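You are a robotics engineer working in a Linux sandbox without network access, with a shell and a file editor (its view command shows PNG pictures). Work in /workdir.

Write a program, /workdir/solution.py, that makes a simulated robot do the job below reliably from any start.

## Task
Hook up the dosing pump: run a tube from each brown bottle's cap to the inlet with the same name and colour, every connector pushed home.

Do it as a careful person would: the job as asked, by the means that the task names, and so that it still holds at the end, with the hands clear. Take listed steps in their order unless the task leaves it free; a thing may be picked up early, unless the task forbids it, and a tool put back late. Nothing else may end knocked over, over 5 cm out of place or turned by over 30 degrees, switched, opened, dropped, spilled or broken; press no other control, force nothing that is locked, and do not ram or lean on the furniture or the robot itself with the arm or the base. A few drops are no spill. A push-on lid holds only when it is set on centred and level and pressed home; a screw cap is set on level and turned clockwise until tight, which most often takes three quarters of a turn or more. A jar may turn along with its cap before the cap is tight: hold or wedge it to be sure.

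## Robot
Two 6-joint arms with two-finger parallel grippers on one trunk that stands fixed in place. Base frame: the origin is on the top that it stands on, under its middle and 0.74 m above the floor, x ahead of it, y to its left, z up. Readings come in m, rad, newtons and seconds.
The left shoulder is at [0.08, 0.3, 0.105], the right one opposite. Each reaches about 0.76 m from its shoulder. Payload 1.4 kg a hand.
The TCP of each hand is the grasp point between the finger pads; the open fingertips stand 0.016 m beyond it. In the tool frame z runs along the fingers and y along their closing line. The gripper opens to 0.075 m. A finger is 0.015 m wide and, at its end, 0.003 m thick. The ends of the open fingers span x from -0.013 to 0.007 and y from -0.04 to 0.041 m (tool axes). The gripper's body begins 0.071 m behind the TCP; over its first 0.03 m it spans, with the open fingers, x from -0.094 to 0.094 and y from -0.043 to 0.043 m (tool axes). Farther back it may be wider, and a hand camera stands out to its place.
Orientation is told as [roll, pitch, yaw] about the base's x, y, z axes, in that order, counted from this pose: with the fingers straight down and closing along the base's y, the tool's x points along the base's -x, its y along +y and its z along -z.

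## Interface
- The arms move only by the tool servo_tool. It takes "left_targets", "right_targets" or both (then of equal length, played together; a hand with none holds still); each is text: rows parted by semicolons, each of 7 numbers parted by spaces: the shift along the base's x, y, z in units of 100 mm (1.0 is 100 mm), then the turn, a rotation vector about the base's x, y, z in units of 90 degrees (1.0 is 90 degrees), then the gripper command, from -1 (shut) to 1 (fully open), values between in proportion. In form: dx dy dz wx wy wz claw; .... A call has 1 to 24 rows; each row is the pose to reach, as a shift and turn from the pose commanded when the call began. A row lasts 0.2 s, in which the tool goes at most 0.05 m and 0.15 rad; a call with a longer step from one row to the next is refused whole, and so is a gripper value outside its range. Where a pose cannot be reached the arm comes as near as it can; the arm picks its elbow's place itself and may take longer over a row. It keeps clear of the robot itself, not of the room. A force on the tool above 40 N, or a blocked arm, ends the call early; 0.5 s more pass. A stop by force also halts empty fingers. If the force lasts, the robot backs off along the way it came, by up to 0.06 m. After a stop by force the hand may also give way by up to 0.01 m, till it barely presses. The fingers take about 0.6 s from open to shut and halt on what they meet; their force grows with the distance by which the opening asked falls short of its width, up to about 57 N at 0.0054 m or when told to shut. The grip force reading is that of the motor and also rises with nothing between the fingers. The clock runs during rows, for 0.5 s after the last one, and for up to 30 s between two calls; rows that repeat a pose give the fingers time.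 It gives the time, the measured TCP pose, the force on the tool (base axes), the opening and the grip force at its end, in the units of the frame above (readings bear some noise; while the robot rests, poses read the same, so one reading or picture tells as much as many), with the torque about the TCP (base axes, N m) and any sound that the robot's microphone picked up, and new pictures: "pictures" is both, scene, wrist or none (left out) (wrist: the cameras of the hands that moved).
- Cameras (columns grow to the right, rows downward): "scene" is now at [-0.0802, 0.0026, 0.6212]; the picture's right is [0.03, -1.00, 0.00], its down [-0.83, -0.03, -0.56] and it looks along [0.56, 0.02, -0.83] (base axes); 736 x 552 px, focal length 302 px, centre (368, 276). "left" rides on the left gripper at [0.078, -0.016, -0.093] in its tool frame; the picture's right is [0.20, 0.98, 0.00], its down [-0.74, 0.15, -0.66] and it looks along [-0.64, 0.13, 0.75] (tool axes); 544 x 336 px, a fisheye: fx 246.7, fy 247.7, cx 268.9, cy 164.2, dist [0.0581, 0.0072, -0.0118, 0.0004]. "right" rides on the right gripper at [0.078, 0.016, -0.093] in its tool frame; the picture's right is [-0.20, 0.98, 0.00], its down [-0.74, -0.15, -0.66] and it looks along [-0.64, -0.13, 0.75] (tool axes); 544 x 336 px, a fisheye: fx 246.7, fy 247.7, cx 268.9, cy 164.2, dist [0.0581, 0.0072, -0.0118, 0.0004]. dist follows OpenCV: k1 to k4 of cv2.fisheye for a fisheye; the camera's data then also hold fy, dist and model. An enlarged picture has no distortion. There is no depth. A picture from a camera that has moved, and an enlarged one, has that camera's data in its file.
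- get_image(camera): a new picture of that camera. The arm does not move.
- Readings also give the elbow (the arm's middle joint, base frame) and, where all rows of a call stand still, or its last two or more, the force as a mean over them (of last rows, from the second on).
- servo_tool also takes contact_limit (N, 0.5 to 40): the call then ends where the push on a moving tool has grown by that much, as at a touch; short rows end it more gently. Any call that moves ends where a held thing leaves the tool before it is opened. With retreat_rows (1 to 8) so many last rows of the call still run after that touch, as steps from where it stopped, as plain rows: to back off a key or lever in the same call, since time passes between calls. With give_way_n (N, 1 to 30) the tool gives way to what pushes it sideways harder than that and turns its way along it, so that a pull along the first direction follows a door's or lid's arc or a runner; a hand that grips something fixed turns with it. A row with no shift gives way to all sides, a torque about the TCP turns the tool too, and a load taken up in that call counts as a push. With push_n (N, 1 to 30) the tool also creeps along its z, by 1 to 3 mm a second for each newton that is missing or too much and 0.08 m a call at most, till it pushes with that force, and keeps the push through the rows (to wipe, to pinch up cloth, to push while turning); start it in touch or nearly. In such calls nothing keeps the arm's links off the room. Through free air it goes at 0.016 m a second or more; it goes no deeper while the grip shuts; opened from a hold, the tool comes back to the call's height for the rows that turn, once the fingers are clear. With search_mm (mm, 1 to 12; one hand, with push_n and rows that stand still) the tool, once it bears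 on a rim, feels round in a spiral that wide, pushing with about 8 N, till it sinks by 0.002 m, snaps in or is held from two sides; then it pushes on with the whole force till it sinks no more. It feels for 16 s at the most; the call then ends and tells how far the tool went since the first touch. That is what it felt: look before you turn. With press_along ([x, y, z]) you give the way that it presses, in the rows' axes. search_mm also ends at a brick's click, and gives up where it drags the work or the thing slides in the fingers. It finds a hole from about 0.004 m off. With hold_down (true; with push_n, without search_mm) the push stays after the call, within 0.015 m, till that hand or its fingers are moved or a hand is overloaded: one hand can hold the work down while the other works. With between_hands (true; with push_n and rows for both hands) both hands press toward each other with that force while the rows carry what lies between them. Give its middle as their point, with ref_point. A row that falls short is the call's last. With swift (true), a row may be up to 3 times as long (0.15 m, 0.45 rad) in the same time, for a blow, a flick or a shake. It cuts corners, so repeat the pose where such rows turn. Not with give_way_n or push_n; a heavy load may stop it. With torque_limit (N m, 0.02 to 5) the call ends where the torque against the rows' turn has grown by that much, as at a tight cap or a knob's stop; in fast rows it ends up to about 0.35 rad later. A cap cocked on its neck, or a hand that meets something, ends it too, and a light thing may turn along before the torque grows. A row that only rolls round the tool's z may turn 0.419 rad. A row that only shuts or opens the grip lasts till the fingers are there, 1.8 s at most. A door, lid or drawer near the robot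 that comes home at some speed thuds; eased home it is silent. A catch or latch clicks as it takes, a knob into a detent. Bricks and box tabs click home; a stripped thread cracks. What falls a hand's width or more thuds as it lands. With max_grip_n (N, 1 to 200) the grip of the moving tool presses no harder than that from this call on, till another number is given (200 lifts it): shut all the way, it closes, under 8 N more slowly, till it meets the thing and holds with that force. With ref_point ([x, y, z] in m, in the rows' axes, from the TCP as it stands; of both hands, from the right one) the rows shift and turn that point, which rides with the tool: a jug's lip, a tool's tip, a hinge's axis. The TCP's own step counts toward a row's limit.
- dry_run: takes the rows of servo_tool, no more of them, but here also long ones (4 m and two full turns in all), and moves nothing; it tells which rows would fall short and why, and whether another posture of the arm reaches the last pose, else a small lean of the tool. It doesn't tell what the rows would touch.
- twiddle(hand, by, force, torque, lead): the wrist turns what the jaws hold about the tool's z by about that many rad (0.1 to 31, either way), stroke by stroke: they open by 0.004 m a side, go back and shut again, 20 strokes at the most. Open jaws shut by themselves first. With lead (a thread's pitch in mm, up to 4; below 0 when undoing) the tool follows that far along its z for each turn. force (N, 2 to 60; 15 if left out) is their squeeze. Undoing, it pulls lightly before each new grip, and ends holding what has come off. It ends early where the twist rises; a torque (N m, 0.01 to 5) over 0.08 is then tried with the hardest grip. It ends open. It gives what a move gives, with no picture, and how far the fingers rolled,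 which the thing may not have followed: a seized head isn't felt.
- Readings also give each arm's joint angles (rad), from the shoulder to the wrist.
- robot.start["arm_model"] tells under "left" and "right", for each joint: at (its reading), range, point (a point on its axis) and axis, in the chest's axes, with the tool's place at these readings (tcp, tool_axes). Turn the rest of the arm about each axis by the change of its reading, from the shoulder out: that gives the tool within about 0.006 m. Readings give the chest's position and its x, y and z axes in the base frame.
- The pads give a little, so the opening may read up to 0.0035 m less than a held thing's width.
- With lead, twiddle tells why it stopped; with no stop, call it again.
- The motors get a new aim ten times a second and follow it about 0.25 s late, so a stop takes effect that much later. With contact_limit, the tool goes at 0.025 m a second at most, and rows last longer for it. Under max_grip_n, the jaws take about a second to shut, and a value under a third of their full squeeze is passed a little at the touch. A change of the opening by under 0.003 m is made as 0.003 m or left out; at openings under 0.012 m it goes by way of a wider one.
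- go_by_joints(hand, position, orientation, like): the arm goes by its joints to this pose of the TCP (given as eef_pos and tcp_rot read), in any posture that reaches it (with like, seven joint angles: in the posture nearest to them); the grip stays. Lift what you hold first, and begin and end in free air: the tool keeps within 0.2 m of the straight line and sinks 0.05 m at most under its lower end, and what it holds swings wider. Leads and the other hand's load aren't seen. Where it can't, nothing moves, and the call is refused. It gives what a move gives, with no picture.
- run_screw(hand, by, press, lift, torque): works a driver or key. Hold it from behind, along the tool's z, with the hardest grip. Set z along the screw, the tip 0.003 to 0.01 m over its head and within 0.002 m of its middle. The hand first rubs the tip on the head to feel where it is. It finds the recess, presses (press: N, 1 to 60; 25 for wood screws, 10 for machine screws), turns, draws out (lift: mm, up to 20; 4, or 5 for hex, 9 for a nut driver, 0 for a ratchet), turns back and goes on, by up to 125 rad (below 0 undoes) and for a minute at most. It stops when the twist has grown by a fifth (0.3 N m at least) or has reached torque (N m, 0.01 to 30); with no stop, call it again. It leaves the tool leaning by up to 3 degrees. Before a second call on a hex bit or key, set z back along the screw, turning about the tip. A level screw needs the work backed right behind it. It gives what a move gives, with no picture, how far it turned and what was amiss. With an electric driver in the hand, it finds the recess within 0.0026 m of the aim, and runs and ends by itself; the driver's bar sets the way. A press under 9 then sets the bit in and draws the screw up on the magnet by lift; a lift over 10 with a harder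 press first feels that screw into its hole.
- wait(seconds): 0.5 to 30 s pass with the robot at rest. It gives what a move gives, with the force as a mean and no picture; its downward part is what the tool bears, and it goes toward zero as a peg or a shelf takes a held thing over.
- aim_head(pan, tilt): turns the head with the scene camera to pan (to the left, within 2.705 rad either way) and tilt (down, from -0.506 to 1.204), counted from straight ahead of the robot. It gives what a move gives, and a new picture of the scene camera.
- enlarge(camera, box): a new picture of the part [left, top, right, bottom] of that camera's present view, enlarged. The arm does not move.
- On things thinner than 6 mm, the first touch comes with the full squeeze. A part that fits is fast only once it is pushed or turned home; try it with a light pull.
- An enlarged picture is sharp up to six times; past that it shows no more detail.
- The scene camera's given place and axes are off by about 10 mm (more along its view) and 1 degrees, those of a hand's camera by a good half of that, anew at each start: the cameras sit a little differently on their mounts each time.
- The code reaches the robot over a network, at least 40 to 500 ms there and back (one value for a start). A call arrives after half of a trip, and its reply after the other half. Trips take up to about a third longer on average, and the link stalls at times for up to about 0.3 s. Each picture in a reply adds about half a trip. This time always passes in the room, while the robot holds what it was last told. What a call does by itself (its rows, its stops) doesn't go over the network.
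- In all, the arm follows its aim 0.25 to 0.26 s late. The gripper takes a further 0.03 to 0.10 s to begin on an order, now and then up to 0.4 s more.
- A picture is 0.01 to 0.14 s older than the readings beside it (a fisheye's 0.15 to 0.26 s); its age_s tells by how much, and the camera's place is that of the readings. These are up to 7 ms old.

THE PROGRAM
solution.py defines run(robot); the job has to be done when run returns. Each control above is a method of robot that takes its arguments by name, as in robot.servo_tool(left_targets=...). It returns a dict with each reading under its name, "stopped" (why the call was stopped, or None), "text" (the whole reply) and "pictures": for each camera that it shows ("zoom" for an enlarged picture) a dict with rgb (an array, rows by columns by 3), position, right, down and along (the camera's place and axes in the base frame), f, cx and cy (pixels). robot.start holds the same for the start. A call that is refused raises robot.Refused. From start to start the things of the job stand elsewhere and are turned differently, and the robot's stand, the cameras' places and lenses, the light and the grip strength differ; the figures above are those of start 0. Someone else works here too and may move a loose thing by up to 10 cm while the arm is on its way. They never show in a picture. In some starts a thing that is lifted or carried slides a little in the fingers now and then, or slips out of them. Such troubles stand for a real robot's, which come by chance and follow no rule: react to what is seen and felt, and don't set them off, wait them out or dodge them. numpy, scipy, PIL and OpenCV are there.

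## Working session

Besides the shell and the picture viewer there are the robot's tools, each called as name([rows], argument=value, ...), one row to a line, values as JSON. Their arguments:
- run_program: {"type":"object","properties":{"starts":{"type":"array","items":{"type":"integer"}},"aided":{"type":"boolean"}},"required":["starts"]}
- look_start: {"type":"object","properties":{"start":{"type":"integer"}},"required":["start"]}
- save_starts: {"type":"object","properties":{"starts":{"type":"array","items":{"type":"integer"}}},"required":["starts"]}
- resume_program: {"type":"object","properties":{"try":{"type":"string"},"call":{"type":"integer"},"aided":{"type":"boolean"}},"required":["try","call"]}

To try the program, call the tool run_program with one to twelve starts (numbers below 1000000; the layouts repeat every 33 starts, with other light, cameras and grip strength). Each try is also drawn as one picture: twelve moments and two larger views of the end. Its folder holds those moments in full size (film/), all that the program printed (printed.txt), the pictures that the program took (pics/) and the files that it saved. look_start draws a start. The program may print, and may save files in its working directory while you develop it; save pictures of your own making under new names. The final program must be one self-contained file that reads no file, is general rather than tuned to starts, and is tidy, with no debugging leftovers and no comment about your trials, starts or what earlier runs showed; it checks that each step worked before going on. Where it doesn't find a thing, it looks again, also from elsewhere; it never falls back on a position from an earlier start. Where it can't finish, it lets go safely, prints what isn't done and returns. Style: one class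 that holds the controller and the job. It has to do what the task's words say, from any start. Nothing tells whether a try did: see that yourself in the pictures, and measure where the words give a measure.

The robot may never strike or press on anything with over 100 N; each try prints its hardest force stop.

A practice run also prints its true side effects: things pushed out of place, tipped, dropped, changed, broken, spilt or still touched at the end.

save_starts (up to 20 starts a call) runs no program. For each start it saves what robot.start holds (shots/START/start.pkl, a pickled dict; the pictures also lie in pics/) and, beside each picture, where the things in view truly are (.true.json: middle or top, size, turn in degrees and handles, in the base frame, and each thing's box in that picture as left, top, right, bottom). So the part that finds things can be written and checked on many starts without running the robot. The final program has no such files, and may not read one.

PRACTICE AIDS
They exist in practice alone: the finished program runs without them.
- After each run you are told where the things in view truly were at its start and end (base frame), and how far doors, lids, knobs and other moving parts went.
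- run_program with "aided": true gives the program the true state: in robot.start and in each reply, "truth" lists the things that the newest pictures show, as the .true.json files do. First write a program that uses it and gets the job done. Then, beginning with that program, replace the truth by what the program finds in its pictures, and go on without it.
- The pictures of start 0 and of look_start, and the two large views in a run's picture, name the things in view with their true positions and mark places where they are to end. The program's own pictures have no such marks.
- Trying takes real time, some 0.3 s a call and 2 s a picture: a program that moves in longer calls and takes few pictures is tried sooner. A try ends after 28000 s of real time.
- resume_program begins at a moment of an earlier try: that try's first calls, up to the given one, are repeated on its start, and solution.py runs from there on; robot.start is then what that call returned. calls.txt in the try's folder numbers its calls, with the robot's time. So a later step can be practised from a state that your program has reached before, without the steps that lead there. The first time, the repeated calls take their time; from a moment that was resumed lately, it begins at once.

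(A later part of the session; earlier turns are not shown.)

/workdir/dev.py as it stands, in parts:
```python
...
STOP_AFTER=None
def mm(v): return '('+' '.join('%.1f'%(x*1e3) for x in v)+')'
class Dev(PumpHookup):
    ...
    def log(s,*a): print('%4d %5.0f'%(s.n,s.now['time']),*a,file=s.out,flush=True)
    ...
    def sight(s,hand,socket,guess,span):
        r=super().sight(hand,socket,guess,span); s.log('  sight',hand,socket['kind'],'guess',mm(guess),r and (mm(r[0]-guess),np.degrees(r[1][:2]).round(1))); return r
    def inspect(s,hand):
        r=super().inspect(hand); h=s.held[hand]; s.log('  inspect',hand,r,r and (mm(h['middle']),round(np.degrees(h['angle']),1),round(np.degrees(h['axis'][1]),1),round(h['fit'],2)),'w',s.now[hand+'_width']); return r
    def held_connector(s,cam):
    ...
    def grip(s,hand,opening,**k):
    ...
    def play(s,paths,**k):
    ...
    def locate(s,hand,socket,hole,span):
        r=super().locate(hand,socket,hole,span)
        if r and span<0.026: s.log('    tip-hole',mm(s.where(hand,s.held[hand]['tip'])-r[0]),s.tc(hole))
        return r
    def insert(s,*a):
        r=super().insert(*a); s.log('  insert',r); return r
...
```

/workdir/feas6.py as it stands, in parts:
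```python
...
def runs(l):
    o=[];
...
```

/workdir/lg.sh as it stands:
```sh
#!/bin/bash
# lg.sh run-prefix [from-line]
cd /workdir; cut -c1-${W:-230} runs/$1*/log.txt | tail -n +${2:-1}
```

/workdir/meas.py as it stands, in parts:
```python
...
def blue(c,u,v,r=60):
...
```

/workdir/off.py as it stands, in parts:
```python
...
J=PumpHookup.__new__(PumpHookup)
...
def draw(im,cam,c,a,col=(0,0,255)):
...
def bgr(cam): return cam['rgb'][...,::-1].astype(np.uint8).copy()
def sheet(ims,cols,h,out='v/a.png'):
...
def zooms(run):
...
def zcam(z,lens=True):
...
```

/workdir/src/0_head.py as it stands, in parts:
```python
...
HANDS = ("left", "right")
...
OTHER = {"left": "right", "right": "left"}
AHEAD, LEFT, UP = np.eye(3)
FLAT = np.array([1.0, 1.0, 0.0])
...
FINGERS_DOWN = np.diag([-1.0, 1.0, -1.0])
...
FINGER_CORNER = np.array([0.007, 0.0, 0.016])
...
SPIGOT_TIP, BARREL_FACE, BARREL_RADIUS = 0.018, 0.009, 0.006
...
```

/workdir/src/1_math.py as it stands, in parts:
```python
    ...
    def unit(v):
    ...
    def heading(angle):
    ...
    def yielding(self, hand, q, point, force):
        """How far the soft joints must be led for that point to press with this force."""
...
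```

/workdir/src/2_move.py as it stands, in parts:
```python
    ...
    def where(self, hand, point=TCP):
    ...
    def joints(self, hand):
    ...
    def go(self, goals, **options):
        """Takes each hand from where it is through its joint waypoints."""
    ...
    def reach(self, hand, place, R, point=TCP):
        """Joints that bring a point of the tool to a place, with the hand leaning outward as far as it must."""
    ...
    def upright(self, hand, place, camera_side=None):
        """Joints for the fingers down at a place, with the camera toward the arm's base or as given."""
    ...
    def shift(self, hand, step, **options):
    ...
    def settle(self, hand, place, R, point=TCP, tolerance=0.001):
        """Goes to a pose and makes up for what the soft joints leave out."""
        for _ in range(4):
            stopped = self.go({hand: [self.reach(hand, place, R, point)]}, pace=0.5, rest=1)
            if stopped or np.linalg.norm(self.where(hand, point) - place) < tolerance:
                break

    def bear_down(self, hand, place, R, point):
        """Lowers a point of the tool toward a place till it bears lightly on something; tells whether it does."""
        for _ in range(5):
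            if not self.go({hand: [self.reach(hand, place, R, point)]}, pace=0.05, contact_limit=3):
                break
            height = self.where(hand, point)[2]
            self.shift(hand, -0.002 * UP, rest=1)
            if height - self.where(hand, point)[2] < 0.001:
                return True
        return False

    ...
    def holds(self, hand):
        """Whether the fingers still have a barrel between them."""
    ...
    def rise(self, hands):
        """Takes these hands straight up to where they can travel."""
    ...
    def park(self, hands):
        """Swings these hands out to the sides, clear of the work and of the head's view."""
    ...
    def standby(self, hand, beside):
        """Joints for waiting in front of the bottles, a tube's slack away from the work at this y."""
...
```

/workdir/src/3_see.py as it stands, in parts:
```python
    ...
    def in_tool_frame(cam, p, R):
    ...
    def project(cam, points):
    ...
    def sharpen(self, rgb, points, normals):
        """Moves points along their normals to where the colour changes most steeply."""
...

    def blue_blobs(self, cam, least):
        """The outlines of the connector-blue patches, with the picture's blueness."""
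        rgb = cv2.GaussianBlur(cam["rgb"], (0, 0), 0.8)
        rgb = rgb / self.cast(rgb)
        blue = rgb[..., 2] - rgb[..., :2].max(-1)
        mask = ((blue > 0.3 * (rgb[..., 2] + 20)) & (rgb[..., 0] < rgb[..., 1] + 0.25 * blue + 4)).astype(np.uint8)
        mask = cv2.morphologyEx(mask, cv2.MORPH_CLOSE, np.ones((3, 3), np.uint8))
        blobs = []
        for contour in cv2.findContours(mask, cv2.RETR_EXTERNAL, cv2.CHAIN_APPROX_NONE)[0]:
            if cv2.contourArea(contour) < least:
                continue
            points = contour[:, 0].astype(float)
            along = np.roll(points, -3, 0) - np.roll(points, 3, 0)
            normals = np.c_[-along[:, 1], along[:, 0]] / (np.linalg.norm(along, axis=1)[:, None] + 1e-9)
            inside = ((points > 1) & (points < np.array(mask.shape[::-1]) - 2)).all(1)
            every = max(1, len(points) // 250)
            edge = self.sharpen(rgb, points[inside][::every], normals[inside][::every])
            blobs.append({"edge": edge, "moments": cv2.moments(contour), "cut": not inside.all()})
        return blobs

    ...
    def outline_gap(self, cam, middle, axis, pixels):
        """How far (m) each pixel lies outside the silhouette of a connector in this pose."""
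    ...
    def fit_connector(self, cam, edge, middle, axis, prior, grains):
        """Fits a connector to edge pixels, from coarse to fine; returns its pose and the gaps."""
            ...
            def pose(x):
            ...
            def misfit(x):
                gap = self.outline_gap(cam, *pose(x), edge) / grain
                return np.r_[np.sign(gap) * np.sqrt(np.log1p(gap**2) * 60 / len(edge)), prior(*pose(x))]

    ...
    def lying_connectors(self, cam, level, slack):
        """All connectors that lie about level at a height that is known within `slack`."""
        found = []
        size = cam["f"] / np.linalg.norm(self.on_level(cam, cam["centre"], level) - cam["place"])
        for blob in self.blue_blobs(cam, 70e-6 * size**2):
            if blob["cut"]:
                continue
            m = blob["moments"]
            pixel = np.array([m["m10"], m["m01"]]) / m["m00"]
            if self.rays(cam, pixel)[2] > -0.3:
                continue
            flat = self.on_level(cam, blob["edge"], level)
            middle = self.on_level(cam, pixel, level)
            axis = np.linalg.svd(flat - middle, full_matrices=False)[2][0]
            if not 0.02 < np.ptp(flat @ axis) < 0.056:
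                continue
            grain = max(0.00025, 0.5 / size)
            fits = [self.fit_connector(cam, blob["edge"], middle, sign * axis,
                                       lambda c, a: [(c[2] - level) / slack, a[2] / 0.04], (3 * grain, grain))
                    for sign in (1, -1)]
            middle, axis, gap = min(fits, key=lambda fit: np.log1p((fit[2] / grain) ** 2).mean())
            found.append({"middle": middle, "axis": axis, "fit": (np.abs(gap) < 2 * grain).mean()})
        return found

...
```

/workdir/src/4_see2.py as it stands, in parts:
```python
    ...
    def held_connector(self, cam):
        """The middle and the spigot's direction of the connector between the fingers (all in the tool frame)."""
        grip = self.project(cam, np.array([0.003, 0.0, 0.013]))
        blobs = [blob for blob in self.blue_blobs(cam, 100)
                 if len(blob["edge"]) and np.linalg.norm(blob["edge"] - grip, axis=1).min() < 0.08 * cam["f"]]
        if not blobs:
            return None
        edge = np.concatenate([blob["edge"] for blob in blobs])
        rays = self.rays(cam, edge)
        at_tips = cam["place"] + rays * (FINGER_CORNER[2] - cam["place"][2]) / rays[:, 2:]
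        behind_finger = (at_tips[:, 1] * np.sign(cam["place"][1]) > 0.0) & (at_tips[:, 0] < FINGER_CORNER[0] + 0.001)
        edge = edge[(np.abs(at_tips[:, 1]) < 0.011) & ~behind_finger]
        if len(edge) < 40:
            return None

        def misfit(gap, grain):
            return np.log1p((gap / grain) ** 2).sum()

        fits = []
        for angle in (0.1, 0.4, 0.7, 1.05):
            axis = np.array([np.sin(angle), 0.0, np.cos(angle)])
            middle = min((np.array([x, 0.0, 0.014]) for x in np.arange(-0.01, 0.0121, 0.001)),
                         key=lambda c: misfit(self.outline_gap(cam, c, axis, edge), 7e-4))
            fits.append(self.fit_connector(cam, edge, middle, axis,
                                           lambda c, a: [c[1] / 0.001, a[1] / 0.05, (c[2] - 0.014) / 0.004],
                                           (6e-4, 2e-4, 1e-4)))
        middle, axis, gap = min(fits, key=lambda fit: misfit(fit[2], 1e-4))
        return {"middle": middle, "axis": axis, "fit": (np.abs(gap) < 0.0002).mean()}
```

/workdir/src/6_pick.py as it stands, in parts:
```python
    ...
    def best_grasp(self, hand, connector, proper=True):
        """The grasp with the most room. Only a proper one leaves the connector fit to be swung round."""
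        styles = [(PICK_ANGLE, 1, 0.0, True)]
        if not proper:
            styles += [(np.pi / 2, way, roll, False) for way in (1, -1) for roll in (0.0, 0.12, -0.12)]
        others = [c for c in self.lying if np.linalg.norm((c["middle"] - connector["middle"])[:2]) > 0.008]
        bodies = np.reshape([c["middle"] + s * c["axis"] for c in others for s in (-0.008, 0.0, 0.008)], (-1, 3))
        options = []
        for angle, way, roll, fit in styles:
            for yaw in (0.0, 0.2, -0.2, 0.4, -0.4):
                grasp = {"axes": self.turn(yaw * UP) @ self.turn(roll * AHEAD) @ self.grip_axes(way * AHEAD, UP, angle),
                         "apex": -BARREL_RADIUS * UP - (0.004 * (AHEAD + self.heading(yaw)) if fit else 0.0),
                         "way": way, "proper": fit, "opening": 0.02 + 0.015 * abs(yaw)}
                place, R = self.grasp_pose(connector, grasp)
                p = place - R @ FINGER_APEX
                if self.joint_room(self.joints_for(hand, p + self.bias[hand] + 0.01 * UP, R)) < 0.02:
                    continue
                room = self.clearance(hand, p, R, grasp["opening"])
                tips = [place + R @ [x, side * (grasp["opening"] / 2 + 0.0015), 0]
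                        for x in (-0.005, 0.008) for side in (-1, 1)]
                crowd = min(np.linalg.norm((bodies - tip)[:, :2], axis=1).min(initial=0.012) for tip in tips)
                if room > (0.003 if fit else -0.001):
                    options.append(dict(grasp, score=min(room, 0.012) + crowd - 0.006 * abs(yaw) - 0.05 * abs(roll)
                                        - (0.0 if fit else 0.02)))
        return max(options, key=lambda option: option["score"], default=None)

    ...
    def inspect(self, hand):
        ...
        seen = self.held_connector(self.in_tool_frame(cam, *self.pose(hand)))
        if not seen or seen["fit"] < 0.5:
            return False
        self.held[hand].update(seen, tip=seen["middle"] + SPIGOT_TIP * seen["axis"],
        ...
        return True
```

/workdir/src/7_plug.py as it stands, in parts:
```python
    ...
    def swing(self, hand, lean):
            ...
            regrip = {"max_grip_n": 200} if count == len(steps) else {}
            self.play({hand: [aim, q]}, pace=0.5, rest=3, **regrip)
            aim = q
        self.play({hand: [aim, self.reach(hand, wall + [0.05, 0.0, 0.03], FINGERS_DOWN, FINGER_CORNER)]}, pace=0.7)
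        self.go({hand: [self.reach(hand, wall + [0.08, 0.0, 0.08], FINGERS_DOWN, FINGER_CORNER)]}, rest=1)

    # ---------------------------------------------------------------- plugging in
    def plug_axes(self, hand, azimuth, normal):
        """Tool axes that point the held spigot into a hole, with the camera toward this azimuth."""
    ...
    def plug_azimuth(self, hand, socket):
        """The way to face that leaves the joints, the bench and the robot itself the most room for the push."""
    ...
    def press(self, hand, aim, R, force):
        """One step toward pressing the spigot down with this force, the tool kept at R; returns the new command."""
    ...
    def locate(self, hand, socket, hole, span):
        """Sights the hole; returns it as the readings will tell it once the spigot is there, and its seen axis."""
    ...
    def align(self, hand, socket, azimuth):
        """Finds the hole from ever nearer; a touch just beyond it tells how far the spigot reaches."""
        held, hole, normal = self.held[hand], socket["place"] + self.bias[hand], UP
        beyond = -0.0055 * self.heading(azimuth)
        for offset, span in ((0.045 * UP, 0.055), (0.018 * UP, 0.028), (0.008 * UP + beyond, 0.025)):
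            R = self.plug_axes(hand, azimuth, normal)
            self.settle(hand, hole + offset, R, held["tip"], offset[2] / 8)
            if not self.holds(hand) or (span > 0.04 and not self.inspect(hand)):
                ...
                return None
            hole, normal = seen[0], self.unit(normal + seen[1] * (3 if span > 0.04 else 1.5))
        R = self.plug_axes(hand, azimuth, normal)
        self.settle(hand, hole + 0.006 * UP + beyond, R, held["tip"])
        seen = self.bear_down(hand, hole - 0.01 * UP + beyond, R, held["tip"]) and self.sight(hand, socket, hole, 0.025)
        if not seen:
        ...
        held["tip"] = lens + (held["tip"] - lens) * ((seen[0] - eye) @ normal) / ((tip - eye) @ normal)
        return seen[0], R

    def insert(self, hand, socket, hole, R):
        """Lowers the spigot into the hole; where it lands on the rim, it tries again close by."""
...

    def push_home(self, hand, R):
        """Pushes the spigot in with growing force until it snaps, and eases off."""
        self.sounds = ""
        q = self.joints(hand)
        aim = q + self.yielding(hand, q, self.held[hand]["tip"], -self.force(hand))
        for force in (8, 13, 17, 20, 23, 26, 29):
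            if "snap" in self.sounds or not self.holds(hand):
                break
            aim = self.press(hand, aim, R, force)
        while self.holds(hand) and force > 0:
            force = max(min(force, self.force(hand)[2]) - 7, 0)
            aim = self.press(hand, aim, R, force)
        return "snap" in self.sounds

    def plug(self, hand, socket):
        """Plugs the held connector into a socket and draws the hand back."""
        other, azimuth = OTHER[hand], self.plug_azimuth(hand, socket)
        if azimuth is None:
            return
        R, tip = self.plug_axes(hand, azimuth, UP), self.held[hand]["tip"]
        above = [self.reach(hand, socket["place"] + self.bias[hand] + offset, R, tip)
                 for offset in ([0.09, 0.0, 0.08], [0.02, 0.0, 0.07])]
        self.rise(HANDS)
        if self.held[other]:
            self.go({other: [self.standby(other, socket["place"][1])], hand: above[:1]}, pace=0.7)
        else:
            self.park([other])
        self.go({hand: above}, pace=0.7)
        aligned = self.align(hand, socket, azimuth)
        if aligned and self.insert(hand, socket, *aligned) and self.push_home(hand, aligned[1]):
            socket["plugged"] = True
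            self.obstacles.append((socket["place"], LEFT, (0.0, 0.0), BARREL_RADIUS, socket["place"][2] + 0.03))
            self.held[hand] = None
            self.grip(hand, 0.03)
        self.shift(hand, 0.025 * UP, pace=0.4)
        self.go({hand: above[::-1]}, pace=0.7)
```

View /workdir/v/a.png

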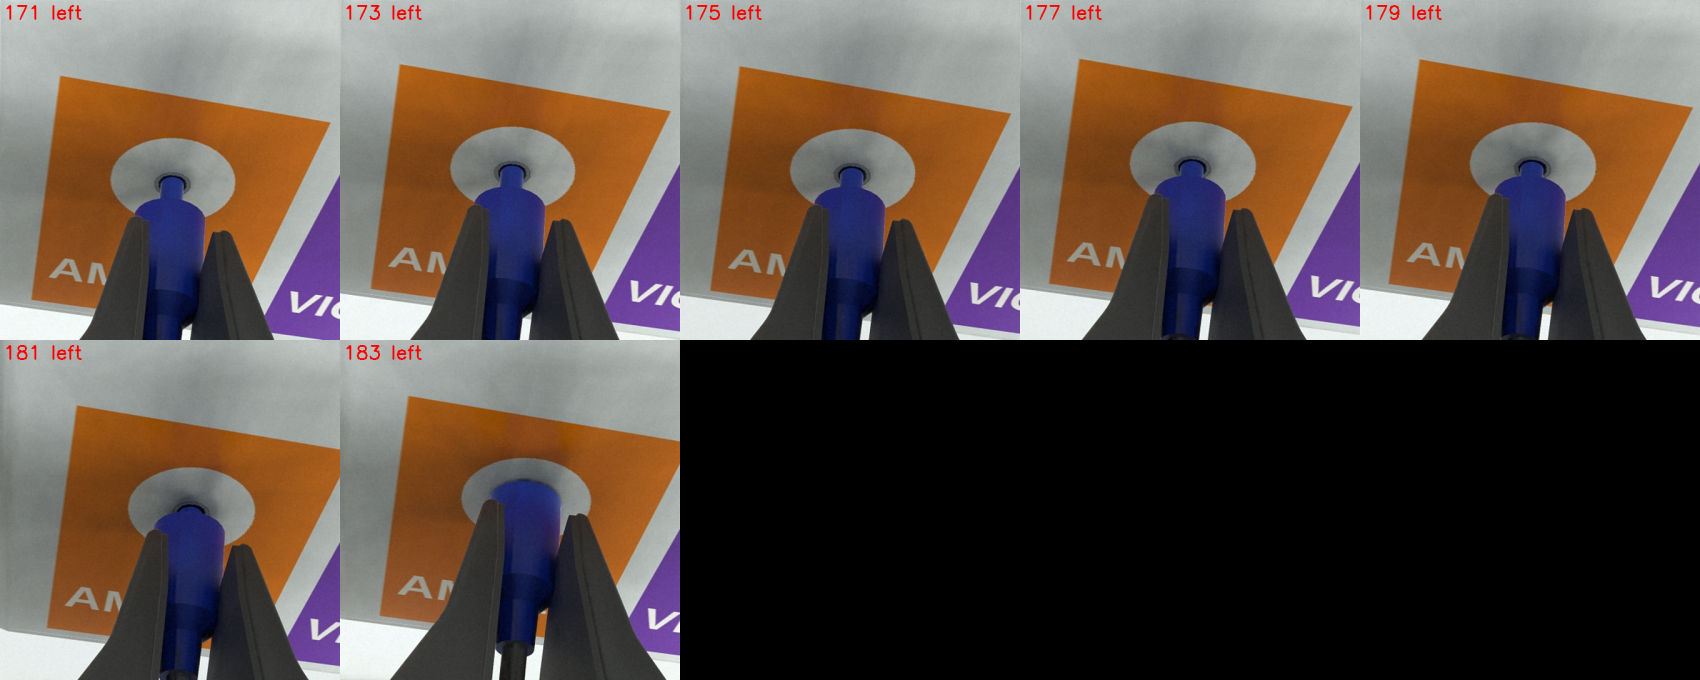

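```bash
cd /workdir && python3 - <<'EOF'
s=open('src/7_plug.py').read()
a=s.index('    def insert(self'); b=s.index('    def plug(self')
new='''    def push_home(self, hand, R):
        """Pushes with growing force till the connector snaps in or proves to stand on the rim, and eases off."""
        tip, q = self.held[hand]["tip"], self.joints(hand)
        aim, rim = q + self.yielding(hand, q, tip, -self.force(hand)), self.where(hand, tip)[2]
        self.sounds = ""
        for force in (6, 11, 15, 18, 21, 24, 27, 30, 33):
            aim = self.press(hand, aim, R, force)
            if "snap" in self.sounds or not self.holds(hand) or (force >= 18 and rim - self.where(hand, tip)[2] < 0.004):
                break
        while self.holds(hand) and force > 1:
            force = max(min(force, self.force(hand)[2]) - 8, 1)
            aim = self.press(hand, aim, R, force)
        return "snap" in self.sounds

    def insert(self, hand, socket, hole, R):
        """Sets the spigot on the hole and pushes it home; where it meets the rim, it tries again."""
        tip, rim = self.held[hand]["tip"], self.where(hand, self.held[hand]["tip"])[2]
        for nudge in (0.0, 0.0, 0.001, -0.001):
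            self.shift(hand, (rim + 0.01 - self.where(hand, tip)[2]) * UP)
            self.settle(hand, hole * FLAT + (rim + 0.006) * UP, R, tip)
            seen = self.holds(hand) and self.locate(hand, socket, hole, 0.025)
            if not seen:
                return False
            hole = seen[0]
            spot = hole * FLAT + nudge * self.unit(R[:, 0] * FLAT)
            self.settle(hand, spot + (rim + 0.003) * UP, R, tip, 0.0004)
            self.go({hand: [self.reach(hand, spot + (rim - 0.004) * UP, R, tip)]}, pace=0.5, rest=1)
            if self.push_home(hand, R):
                return True
        return False

'''
s=s[:a]+new+s[b:]
s=s.replace('if aligned and self.insert(hand, socket, *aligned) and self.push_home(hand, aligned[1]):','if aligned and self.insert(hand, socket, *aligned):')
s=s.replace('beyond = -0.0055','beyond = -0.008')
s=s.replace('''        self.settle(hand, hole + 0.006 * UP + beyond, R, held["tip"])
''','')
s=s.replace('''        R = self.plug_axes(hand, azimuth, normal)
        seen = self.bear_down''','''        seen = self.bear_down''')
s=s.replace('''            hole, normal = seen[0], self.unit(normal + seen[1] * (3 if span > 0.04 else 1.5))
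''','''            hole, normal = seen[0], self.unit(normal + seen[1] * 3)
''')
s=s.replace('''        return seen[0], R
''','''        return seen[0], self.plug_axes(hand, azimuth, normal)
''')
open('src/7_plug.py','w').write(s)
s=open('src/2_move.py').read()
s=s.replace('''        """Goes to a pose and makes up for what the soft joints leave out."""
        for _ in range(4):
            stopped = self.go({hand: [self.reach(hand, place, R, point)]}, pace=0.5, rest=1)
            if stopped or np.linalg.norm(self.where(hand, point) - place) < tolerance:
''','''        """Goes to a pose and makes up for what the soft joints leave out; the height matters less."""
        for _ in range(8):
            stopped = self.go({hand: [self.reach(hand, place, R, point)]}, pace=0.5, rest=1)
            if stopped or np.linalg.norm((self.where(hand, point) - place) * [1, 1, 0.3]) < tolerance:
''')
s=s.replace('pace=0.05, contact_limit=3','pace=0.08, contact_limit=3')
open('src/2_move.py','w').write(s)
d=open('dev.py').read()
d=d.replace('''    def insert(s,*a):''','''    def push_home(s,hand,R):
        s.hole=s.where(hand,s.held[hand]['tip']); s.log('    on hole',mm(s.hole-s.spot),'F',s.force(hand)); return super().push_home(hand,R)
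    def insert(s,*a):''')
d=d.replace('''        if r and span<0.026: s.log(''','''        if r: s.spot=r[0]
        if r and span<0.026: s.log(''')
open('dev.py','w').write(d)
EOF
python3 mk.py state=runs/039_start0/state_151.pkl stop=8
```

```text
built 1228
```

resume_program(try="runs/039_start0", call=151, aided=true)

```text
start 0: the program ran to its end; ended at 315 s after 73 calls; force stops 0; side effects: feed tube a is still touched; feed tube is still touched; picture: runs/044_start0/film.png
truly, at the start (base frame, m): feed tube middle [0.398, 0.099, 0.003]; tube connector middle [0.41, -0.148, 0.006], turned 3.0 degrees; tube connector middle [0.387, 0.345, 0.006], turned -177.0 degrees; feed tube middle [0.255, -0.028, 0.004]; tube connector middle [0.269, -0.275, 0.006], turned 2.0 degrees; tube connector middle [0.227, 0.217, 0.006], turned -170.0 degrees; feed tube middle [0.317, 0.08, 0.003]; tube connector middle [0.321, -0.167, 0.006], turned 1.0 degrees; tube connector middle [0.312, 0.327, 0.006], turned -179.0 degrees; feed tube middle [0.251, 0.049, 0.003]; tube connector middle [0.232, -0.197, 0.006], turned -5.0 degrees; tube connector middle [0.271, 0.295, 0.006], turned 176.0 degrees; catch bottle middle [0.3, -0.383, 0.046], turned 90.0 degrees; catch bottle middle [0.3, -0.467, 0.046], turned 90.0 degrees; marine feed bottle middle [0.175, 0.295, 0.055], turned 90.0 degrees; black divider middle [0.395, 0.525, 0.03], turned 90.0 degrees
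truly, at the end (base frame, m): feed tube middle [0.398, 0.099, 0.003]; tube connector middle [0.41, -0.148, 0.006], turned 3.0 degrees; tube connector middle [0.387, 0.345, 0.006], turned -177.0 degrees; feed tube middle [0.288, -0.041, 0.21]; tube connector middle [0.262, -0.116, 0.206], turned -69.0 degrees; tube connector middle [0.178, -0.027, 0.086], turned -67.0 degrees; feed tube middle [0.319, 0.08, 0.003]; tube connector middle [0.321, -0.167, 0.006], turned 1.0 degrees; tube connector middle [0.312, 0.327, 0.006], turned -180.0 degrees; feed tube middle [0.252, 0.048, 0.003]; tube connector middle [0.232, -0.198, 0.006], turned -6.0 degrees; tube connector middle [0.27, 0.294, 0.006], turned 176.0 degrees; amber feed bottle middle [0.175, -0.115, 0.055], turned 90.0 degrees; citrus feed bottle middle [0.175, -0.195, 0.055], turned 90.0 degrees; scent card middle [0.275, 0.525, 0.033], turned 90.0 degrees; yellow divider middle [0.305, 0.525, 0.03], turned 90.0 degrees
stopped early
```

```bash
cd /workdir && ./lg.sh 044
```

```text
 151   240 --- step 6
 152   240 plug left inlet (165.8 -18.3 78.0) az 180
 156   245   inspect left True ('(-3.9 -0.8 19.4)', np.float64(17.4), np.float64(-0.3), np.float64(0.65)) w 0.0104
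 157   245   sight left inlet guess (171.0 -38.5 78.4) ('(-10.2 -12.4 12.2)', array([-1.9,  4.2]))
 159   247   sight left inlet guess (159.8 -48.8 90.3) ('(1.5 -1.9 -3.0)', array([0.6, 4.6]))
 165   253   sight left inlet guess (161.5 -48.9 87.1) ('(2.5 -0.6 0.2)', array([0.9, 4.5]))
 165   253     tip-hole (6.1 0.0 7.8) true (182.0 -27.0 106.0) yaw -68.0 tilt 2
 167   256     bear_down True from (-1.9 0.0 17.8) to (-1.9 -0.3 6.7) F [-0.1 -0.5  1.5]
 168   256   sight left inlet guess (164.2 -48.9 87.1) ('(-0.1 0.5 -0.6)', array([0.8, 4.7]))
 168   256   aligned; tip moved (2.1 -0.5 -3.5) tip-hole (3.3 -1.0 0.0) q [-1.3   0.23  1.57  1.18  0.27 -1.29] true (181.0 -27.0 95.0) yaw -68.0 tilt 2
 171   259   sight left inlet guess (164.0 -48.5 86.6) ('(-0.5 -0.2 0.6)', array([0.8, 4.6]))
 171   259     tip-hole (0.4 -0.6 4.6) true (178.0 -27.0 100.0) yaw -68.0 tilt 3
 180   268     on hole (0.5 -1.9 -0.1) F [-0.2  0.   0.2]
 181   270     press 6 tip (-0.6 0.6 -1.6) F [ 0.  -0.6  9. ] rot [-0.3  0.1 -0.1]
 182   271     press 11 tip (-1.3 0.1 -1.5) F [0.2 0.  9.7] rot [-0.3  0.1 -0.3]
 183   273     press 15 tip (-1.6 0.9 -2.5) F [-0.3 -0.5 16.6] rot [-0.1  0.3 -0.3]
 184   274     press 18 tip (-2.7 0.3 -2.8) F [ 0.2  0.  18. ] rot [-0.1  0.2 -0.3]
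 185   276     press 10 tip (-0.7 -0.1 -1.5) F [0.2 1.6 8.6] rot [ 0.  -0.2  0. ]
 186   277     press 1 tip (0.3 3.0 -0.8) F [ 0.7  0.4 -0.4] rot [ 0.6 -0.4  0.2]
 192   282   sight left inlet guess (163.6 -48.2 87.2) ('(-0.5 -0.4 0.3)', array([0.9, 4.6]))
 192   282     tip-hole (-0.2 0.3 3.8) true (178.0 -26.0 99.0) yaw -68.0 tilt 3
 197   288     on hole (-0.3 -0.6 -2.4) F [ 1.2 -1.9  3.5]
 198   289     press 6 tip (1.4 0.2 -0.6) F [-1.5  1.7  4.2] rot [-0.3 -0.2  0.2]
 199   291     press 11 tip (-2.0 1.4 -3.0) F [ 0.2 -0.7  7.8] rot [0.1 0.4 0. ]
 200   293    TXT heard: snap
 200   293     press 15 tip (-3.0 1.9 -9.4) F [ 0.2 -1.5 12.6] rot [ 1.1  0.8 -0.1]
 201   295     press 5 tip (-0.7 -0.3 -8.0) F [-0.4  0.   8.1] rot [-0.1 -0.2  0.1]
 202   296     press 1 tip (0.1 -0.6 -6.9) F [-0.8  1.   2.4] rot [-0.5 -0.4  0.1]
 202   296   insert True
 205   301 --- step 7
 206   301    TXT right hand would fall short: row 3, 4, 5 (row 3: the arm would meet the other arm; short by 0.056 m and 0.07 rad; no clear posture reaches the last po
 207   301    TXT right hand would fall short: row 3, 4, 5 (row 3: the arm would meet the other arm; short by 0.054 m and 0.07 rad; no clear posture reaches the last po
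 208   301    TXT right hand would fall short: row 3, 4, 5 (row 3: the arm would meet the other arm; short by 0.055 m and 0.087 rad; no clear posture reaches the last p
 209   301    TXT right hand would fall short: row 3, 4, 5 (row 3: the arm would meet the other arm; short by 0.053 m and 0.087 rad; no clear posture reaches the last p
 210   301    TXT right hand would fall short: row 3, 4, 5 (row 3: the arm would meet the other arm; short by 0.051 m and 0.122 rad; no clear posture reaches the last p
 211   301    TXT right hand would fall short: row 3, 4, 5 (row 3: the arm would meet the other arm; short by 0.049 m and 0.14 rad; no clear posture reaches the last po
 212   301    TXT right hand would fall short: row 3, 4, 5 (row 3: the arm would meet the other arm; short by 0.047 m and 0.157 rad; no clear posture reaches the last p
 213   301    TXT right hand would fall short: row 3, 4, 5 (row 3: the arm would meet the other arm; short by 0.042 m and 0.175 rad; no clear posture reaches the last p
 214   301    TXT right hand would fall short: row 3, 4, 5 (row 3: the arm would meet the other arm; short by 0.056 m and 0.122 rad; no clear posture reaches the last p
 215   301    TXT right hand would fall short: row 3, 4, 5 (row 3: the arm would meet the other arm; short by 0.056 m and 0.157 rad; no clear posture reaches the last p
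 216   301    TXT right hand would fall short: row 3, 4, 5 (row 3: the arm would meet the other arm; short by 0.055 m and 0.192 rad; no clear posture reaches the last p
 217   301    TXT right hand would fall short: row 3, 4, 5 (row 3: the arm would meet the other arm; short by 0.054 m and 0.227 rad; no clear posture reaches the last p
 218   301    TXT right hand would fall short: row 3, 4, 5 (row 3: the arm would meet the other arm; short by 0.054 m and 0.262 rad; no clear posture reaches the last p
 218   301 plug right cap (162.7 -108.2 104.0) az 180
 222   311   poor held fit {'middle': array([0.004 , 0.0016, 0.0108]), 'axis': array([0.8403, 0.0501, 0.5397]), 'fit': np.float64(0.2)}
 222   311   inspect right False False w 0.0104
 224   315 --- step 8
```

```bash
cd /workdir && python3 zv.py 044 3 500 156 168 222; python3 - <<'EOF'
import cv2,numpy as np
a=cv2.imread('/workdir/v/a.png'); f=cv2.imread('/workdir/runs/044_start0/film.png'); print(f.shape)
import glob; print(sorted(glob.glob('/workdir/runs/044_start0/film/*')))
EOF
```

```text
156 [-3.9 -0.8 19.4] 17.4 0.65
222 [ 4.   1.6 10.8] 57.3 0.2
(1000, 1280, 3)
['/workdir/runs/044_start0/film/00_239s.png', '/workdir/runs/044_start0/film/01_253s.png', '/workdir/runs/044_start0/film/02_253s.png', '/workdir/runs/044_start0/film/03_266s.png', '/workdir/runs/044_start0/film/04_266s.png', '/workdir/runs/044_start0/film/05_281s.png', '/workdir/runs/044_start0/film/06_281s.png', '/workdir/runs/044_start0/film/07_296s.png', '/workdir/runs/044_start0/film/08_296s.png', '/workdir/runs/044_start0/film/09_313s.png', '/workdir/runs/044_start0/film/10_313s.png', '/workdir/runs/044_start0/film/11_315s.png']
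```

View /workdir/v/a.png

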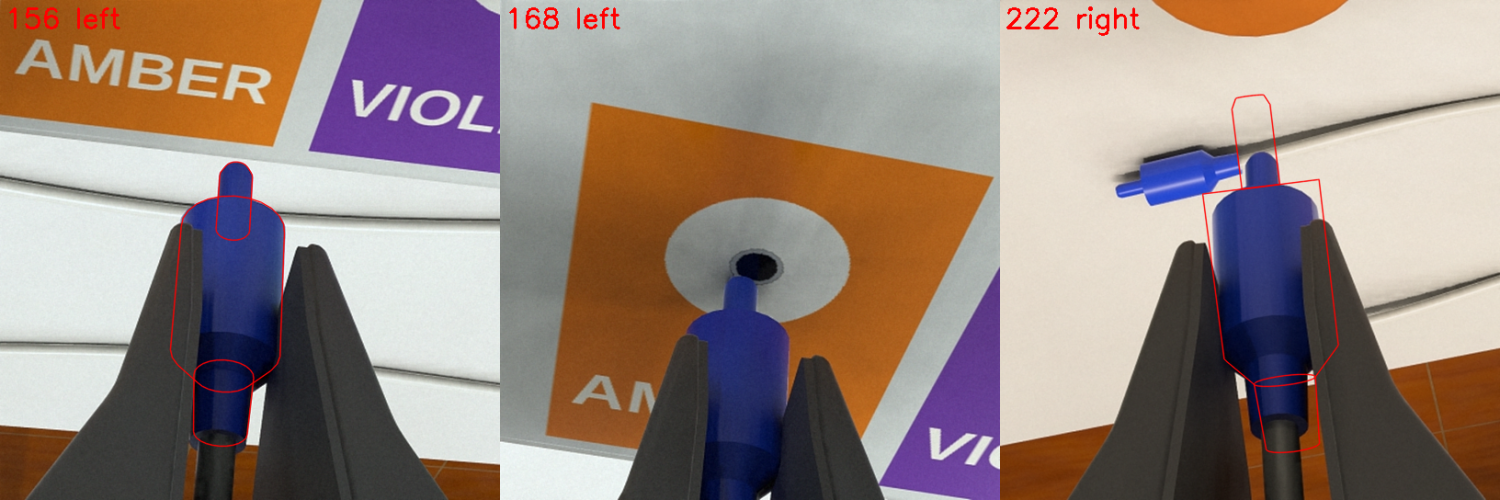

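```bash
cd /workdir && python3 - <<'EOF'
s=open('src/3_see.py').read()
s=s.replace("return np.r_[np.sign(gap) * np.sqrt(np.log1p(gap**2) * 60 / len(edge)), prior(*pose(x))]","return np.r_[gap * np.sqrt(60 / len(edge) / (1 + gap**2 / 4)), prior(*pose(x))]")
open('src/3_see.py','w').write(s)
s=open('src/4_see2.py').read()
a=s.index('        def misfit(gap, grain):')
s=s[:a]+'''        def inliers(gap, grain):
            return (1 / (1 + (gap / grain) ** 2)).sum()

        fits = []
        for angle in (0.1, 0.3, 0.55, 0.8, 1.05):
            axis = np.array([np.sin(angle), 0.0, np.cos(angle)])
            starts = (np.array([x, y, 0.015]) for x in np.arange(-0.008, 0.0121, 0.001) for y in (-0.001, 0, 0.001))
            middle = max(starts, key=lambda c: inliers(self.outline_gap(cam, c, axis, edge), 5e-4))
            fits.append(self.fit_connector(cam, edge, middle, axis,
                                           lambda c, a: [c[1] / 0.001, a[1] / 0.05, (c[2] - 0.014) / 0.003],
                                           (4e-4, 2e-4, 1e-4)))
        middle, axis, gap = max(fits, key=lambda fit: inliers(fit[2], 1.5e-4))
        close = np.abs(gap) < 0.0002
        to_tip = np.linalg.norm(edge - self.project(cam, middle + SPIGOT_TIP * axis), axis=1) / cam["f"]
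        if (close & (to_tip < 0.02)).sum() < 6:
            return None
        return {"middle": middle, "axis": axis, "fit": close.sum() / (np.abs(gap) < 0.0015).sum()}
'''
open('src/4_see2.py','w').write(s)
EOF
cat > tv.py <<'EOF'
# tv.py runs...: offline check of the vision on the stored zooms
from off import *
import sys
ims=[]
for run in sys.argv[2:]:
  for z in zooms(run):
    if z['caller']!=[sys.argv[1]]: continue
    cam=zcam(z); im=bgr(cam); t=time.time()
    if z['caller']==['inspect']:
        cam=J.in_tool_frame(cam,*z['pose']); r=J.held_connector(cam)
        if r: draw(im,cam,r['middle'],r['axis']); print(run,z['n'],(r['middle']*1e3).round(1),np.degrees(np.arctan2(r['axis'][0],r['axis'][2])).round(1),np.degrees(r['axis'][1]).round(1),round(r['fit'],2),round(time.time()-t,1))
        else: print(run,z['n'],None)
    else:
        L=J.lying_connectors(cam,0.006,0.0005 if z['h']=='scene' else 0.005)
        for r in L: draw(im,cam,r['middle'],r['axis'])
        print(run,z['n'],' '.join('(%d %d %.1f)%d/%.2f'%(*(r['middle']*1e3),np.degrees(np.arctan2(r['axis'][1],r['axis'][0])),r['fit']) for r in L),round(time.time()-t,1))
    cv2.putText(im,'%s %d'%(run,z['n']),(5,30),0,1,(0,0,255),2); ims.append(im)
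sheet(ims[:18],6,300)
EOF
python3 tv.py survey 039; python3 tv.py pick 039; python3 tv.py inspect 039 040 044
```

```text
039 5 (265 306 6.1)84/0.84 (308 338 6.1)89/0.90 (383 355 6.1)90/0.95 0.5
039 6 (215 -187 6.0)84/0.57 (249 -264 6.1)-88/0.77 (303 -158 6.0)-90/0.80 (391 -141 6.1)-87/0.71 0.7
039 37 (265 306 6.1)84/0.82 (308 338 6.1)87/0.88 (383 355 6.1)91/0.94 0.5
039 38 (215 -187 6.0)84/0.57 (249 -264 6.1)-88/0.78 (303 -158 6.0)-90/0.81 (391 -140 6.1)-87/0.71 0.6
039 56 (265 306 6.1)83/0.79 (308 339 6.0)87/0.69 (383 355 6.1)90/0.79 0.5
039 62 (265 306 6.1)84/0.79 (308 338 6.0)87/0.67 (321 141 6.0)66/0.85 (383 355 6.1)90/0.78 0.6
039 102 (236 297 6.1)151/0.86 (265 306 6.1)84/0.77 (307 338 6.0)88/0.68 (383 355 6.1)90/0.80 0.6
039 41 (273 -278 13.0)-85/1.00 0.2
039 46 (273 -275 12.7)-85/1.00 0.2
039 49 (272 -274 12.6)-85/1.00 0.2
039 65 (324 118 6.5)68/1.00 0.2
039 70 (323 120 5.9)67/1.00 0.2
039 73 (322 120 5.6)68/1.00 0.2
039 104 (268 285 4.9)86/1.00 (239 276 4.5)149/1.00 0.3
039 107 (236 277 2.4)148/0.92 0.2
039 110 (235 279 4.4)149/1.00 0.2
039 136 [-2.4 -1.2 17.1] 17.1 -0.1 0.7 0.7
039 151 [-1.1  0.2 16.9] 14.8 -0.1 0.58 0.8
039 156 [-2.5 -1.2 17.9] 17.1 -0.2 0.69 0.7
039 187 [-2.7 -1.3 17.7] 17.6 -0.3 0.7 0.7
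039 209 [-2.  -1.  18.1] 17.3 -0.1 0.71 0.7
040 156 [-3.1 -1.1 18.3] 17.0 -0.2 0.69 0.7
040 175 [-2.9 -1.1 18.5] 18.0 -0.1 0.73 0.7
044 156 [-3.1 -1.  18.1] 17.3 -0.2 0.67 0.7
044 222 [ 0.1  1.  14.1] 15.8 -1.7 0.6 0.9
```

View /workdir/v/a.png

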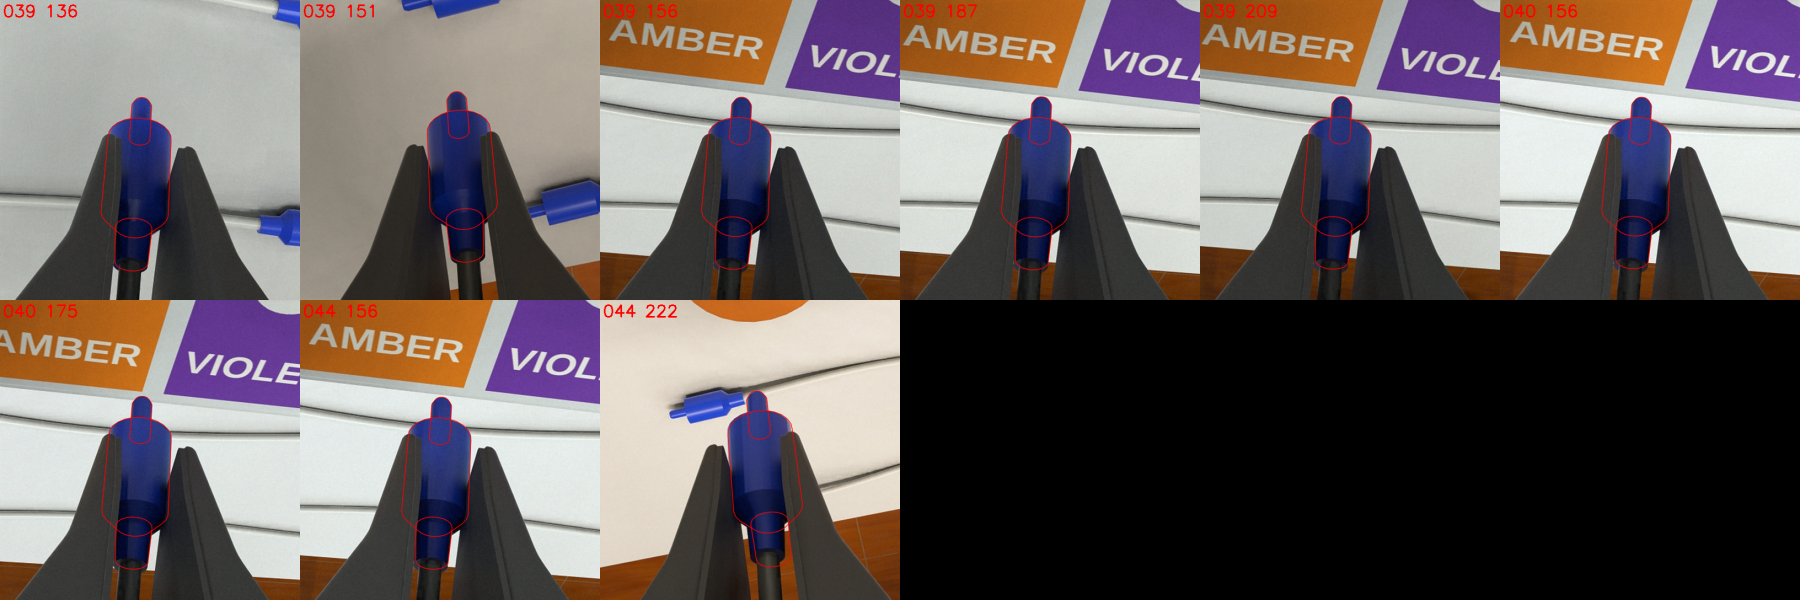

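```bash
cd /workdir && python3 - <<'EOF'
def sub(f,a,b):
    s=open(f).read(); assert a in s,(f,a); open(f,'w').write(s.replace(a,b))
sub('src/3_see.py','''    def blue_blobs(self, cam, least):
        """The outlines of the connector-blue patches, with the picture's blueness."""''','''    def blue_blobs(self, cam, least, shadows):
        """The outlines of the connector-blue patches; next to shadows only the blueness tells the edge."""''')
sub('src/3_see.py','edge = self.sharpen(rgb, points[inside][::every], normals[inside][::every])','edge = self.sharpen(blue[..., None] if shadows else rgb, points[inside][::every], normals[inside][::every])')
sub('src/3_see.py','self.blue_blobs(cam, 70e-6 * size**2)','self.blue_blobs(cam, 70e-6 * size**2, shadows=True)')
sub('src/4_see2.py','self.blue_blobs(cam, 100)','self.blue_blobs(cam, 100, shadows=False)')
sub('src/6_pick.py','0.004 * (AHEAD + self.heading(yaw))','0.003 * (AHEAD + self.heading(yaw))')
sub('src/6_pick.py','seen["fit"] < 0.5:\n            return False','seen["fit"] < 0.45:\n            return False')
sub('src/7_plug.py','''            self.play({hand: [aim, q]}, pace=0.5, rest=3, **regrip)
            aim = q
''','''            stopped = self.play({hand: [aim, q]}, pace=0.5, rest=3, **regrip)
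            aim = self.joints(hand) if stopped else q
            if not self.holds(hand):
                break
''')
sub('src/7_plug.py','''        self.play({hand: [aim, self.reach(hand, wall + [0.05, 0.0, 0.03], FINGERS_DOWN, FINGER_CORNER)]}, pace=0.7)
''','''        self.play({hand: [aim, self.reach(hand, wall + [0.05, 0.0, 0.03], FINGERS_DOWN, FINGER_CORNER)]},
                  pace=0.7, max_grip_n=200)
''')
sub('src/7_plug.py','''            self.go({hand: [self.reach(hand, spot + (rim - 0.004) * UP, R, tip)]}, pace=0.5, rest=1)
''','''            for depth in (0.002, 0.0025, 0.003):
                self.go({hand: [self.reach(hand, spot + (rim - depth) * UP, R, tip)]}, pace=0.5, rest=1)
                if np.linalg.norm((self.where(hand, tip) - spot)[:2]) < 0.0008 or self.force(hand)[2] > 4:
                    break
''')
s=open('src/7_plug.py').read()
a=s.index('    def plug(self')
s=s[:a]+'''    def plug(self, hand, socket):
        """Plugs the held connector into a socket and draws the hand back."""
        other, place, tip = OTHER[hand], socket["place"] + self.bias[hand], self.held[hand]["tip"]
        self.rise(HANDS)
        goals = {hand: [self.upright(hand, place + [0.11, 0.0, 0.1], -AHEAD)]}
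        if self.held[other]:
            goals[other] = [self.standby(other, socket["place"][1])]
        else:
            self.park([other])
        self.go(goals, pace=0.7)
        azimuth = self.plug_azimuth(hand, socket)
        if azimuth is None:
            self.held[hand]["swung"] = False
            return
        R = self.plug_axes(hand, azimuth, UP)
        above = [self.reach(hand, place + offset, R, tip) for offset in ([0.09, 0.0, 0.08], [0.02, 0.0, 0.07])]
        self.go({hand: above}, pace=0.7)
        aligned = self.align(hand, socket, azimuth)
        if aligned and self.insert(hand, socket, *aligned):
            socket["plugged"] = True
            self.obstacles.append((socket["place"], LEFT, (0.0, 0.0), BARREL_RADIUS, socket["place"][2] + 0.03))
            self.held[hand] = None
            self.grip(hand, 0.03)
        self.shift(hand, 0.025 * UP, pace=0.4)
        self.go({hand: above[::-1]}, pace=0.7)

'''
open('src/7_plug.py','w').write(s)
sub('dev.py',"def mm(v)","def r1(x,n=1): return float(round(x,n))\ndef mm(v)")
sub('dev.py',"round(np.degrees(h['angle']),1),round(np.degrees(h['axis'][1]),1),round(h['fit'],2))","r1(np.degrees(h['angle'])),r1(np.degrees(h['axis'][1])),r1(h['fit'],2))")
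sub('dev.py',"np.degrees(r[1][:2]).round(1)))","np.degrees(r[1][:2]).round(1).tolist()))")
EOF
python3 tv.py survey 039; python3 mk.py
```

```text
039 5 (266 306 5.9)83/0.98 (308 338 5.9)88/0.96 (383 355 5.9)89/0.97 0.5
039 6 (213 -176 6.0)-67/0.46 (249 -265 5.9)-87/0.98 (304 -158 5.9)-89/1.00 (392 -141 5.9)-87/1.00 0.6
039 37 (266 306 5.9)83/0.98 (308 339 5.9)86/0.95 (383 355 5.9)89/0.97 0.5
039 38 (220 -176 6.0)-92/0.55 (249 -265 5.8)-87/0.99 (304 -158 5.9)-89/1.00 (392 -141 5.9)-87/1.00 0.7
039 56 (265 306 5.9)83/0.96 (308 339 5.9)86/0.95 (383 355 6.0)89/0.97 0.5
039 62 (265 306 6.0)83/0.95 (308 338 5.9)86/0.94 (322 141 5.9)65/1.00 (383 355 6.0)89/0.97 0.5
039 102 (236 297 6.0)151/0.95 (266 306 5.9)82/0.96 (308 338 5.9)87/0.96 (383 355 6.0)89/0.96 0.6
built 1241
```

run_program(starts=[0], aided=true)

```text
start 0: the program ran to its end; ended at 1708 s after 1105 calls; force stops 0; side effects: none; picture: runs/045_start0/film.png
truly, at the start (base frame, m): feed tube middle [0.398, 0.099, 0.003]; tube connector middle [0.41, -0.148, 0.006], turned 3.0 degrees; tube connector middle [0.387, 0.345, 0.006], turned -177.0 degrees; feed tube middle [0.255, -0.028, 0.004]; tube connector middle [0.269, -0.275, 0.006], turned 2.0 degrees; tube connector middle [0.227, 0.217, 0.006], turned -170.0 degrees; feed tube middle [0.317, 0.08, 0.003]; tube connector middle [0.321, -0.167, 0.006], turned 1.0 degrees; tube connector middle [0.312, 0.327, 0.006], turned -179.0 degrees; feed tube middle [0.251, 0.049, 0.003]; tube connector middle [0.232, -0.197, 0.006], turned -5.0 degrees; tube connector middle [0.271, 0.295, 0.006], turned 176.0 degrees; catch bottle middle [0.3, -0.383, 0.046], turned 90.0 degrees; catch bottle middle [0.3, -0.467, 0.046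], turned 90.0 degrees; marine feed bottle middle [0.175, 0.295, 0.055], turned 90.0 degrees; black divider middle [0.395, 0.525, 0.03], turned 90.0 degrees
truly, at the end (base frame, m): feed tube middle [0.286, 0.244, 0.018]; tube connector middle [0.326, 0.105, 0.01], turned 175.0 degrees; feed tube middle [0.211, -0.007, 0.145]; tube connector middle [0.175, -0.115, 0.113], turned -79.0 degrees; tube connector middle [0.177, -0.026, 0.087], turned -66.0 degrees; feed tube middle [0.241, -0.07, 0.151]; tube connector middle [0.175, -0.195, 0.113], turned -69.0 degrees; tube connector middle [0.177, 0.074, 0.086], turned -68.0 degrees; feed tube middle [0.19, 0.088, 0.203]; tube connector middle [0.178, 0.024, 0.086], turned -79.0 degrees; tube connector middle [0.175, 0.215, 0.113], turned -86.0 degrees; scent card middle [0.275, 0.525, 0.033], turned 90.0 degrees; yellow divider middle [0.305, 0.525, 0.03], turned 90.0 degrees; yellow divider middle [0.335, 0.525, 0.03], turned 90.0 degrees; black divider middle [0.365, 0.525, 0.03], turned 90.0 degrees; divider rack middle [0.335, 0.525, 0.011], turned 90.0 degrees
the right hand has lost its connector
giving up: a tube could not be hooked up
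not done: 1 of the four tubes are not hooked up
```

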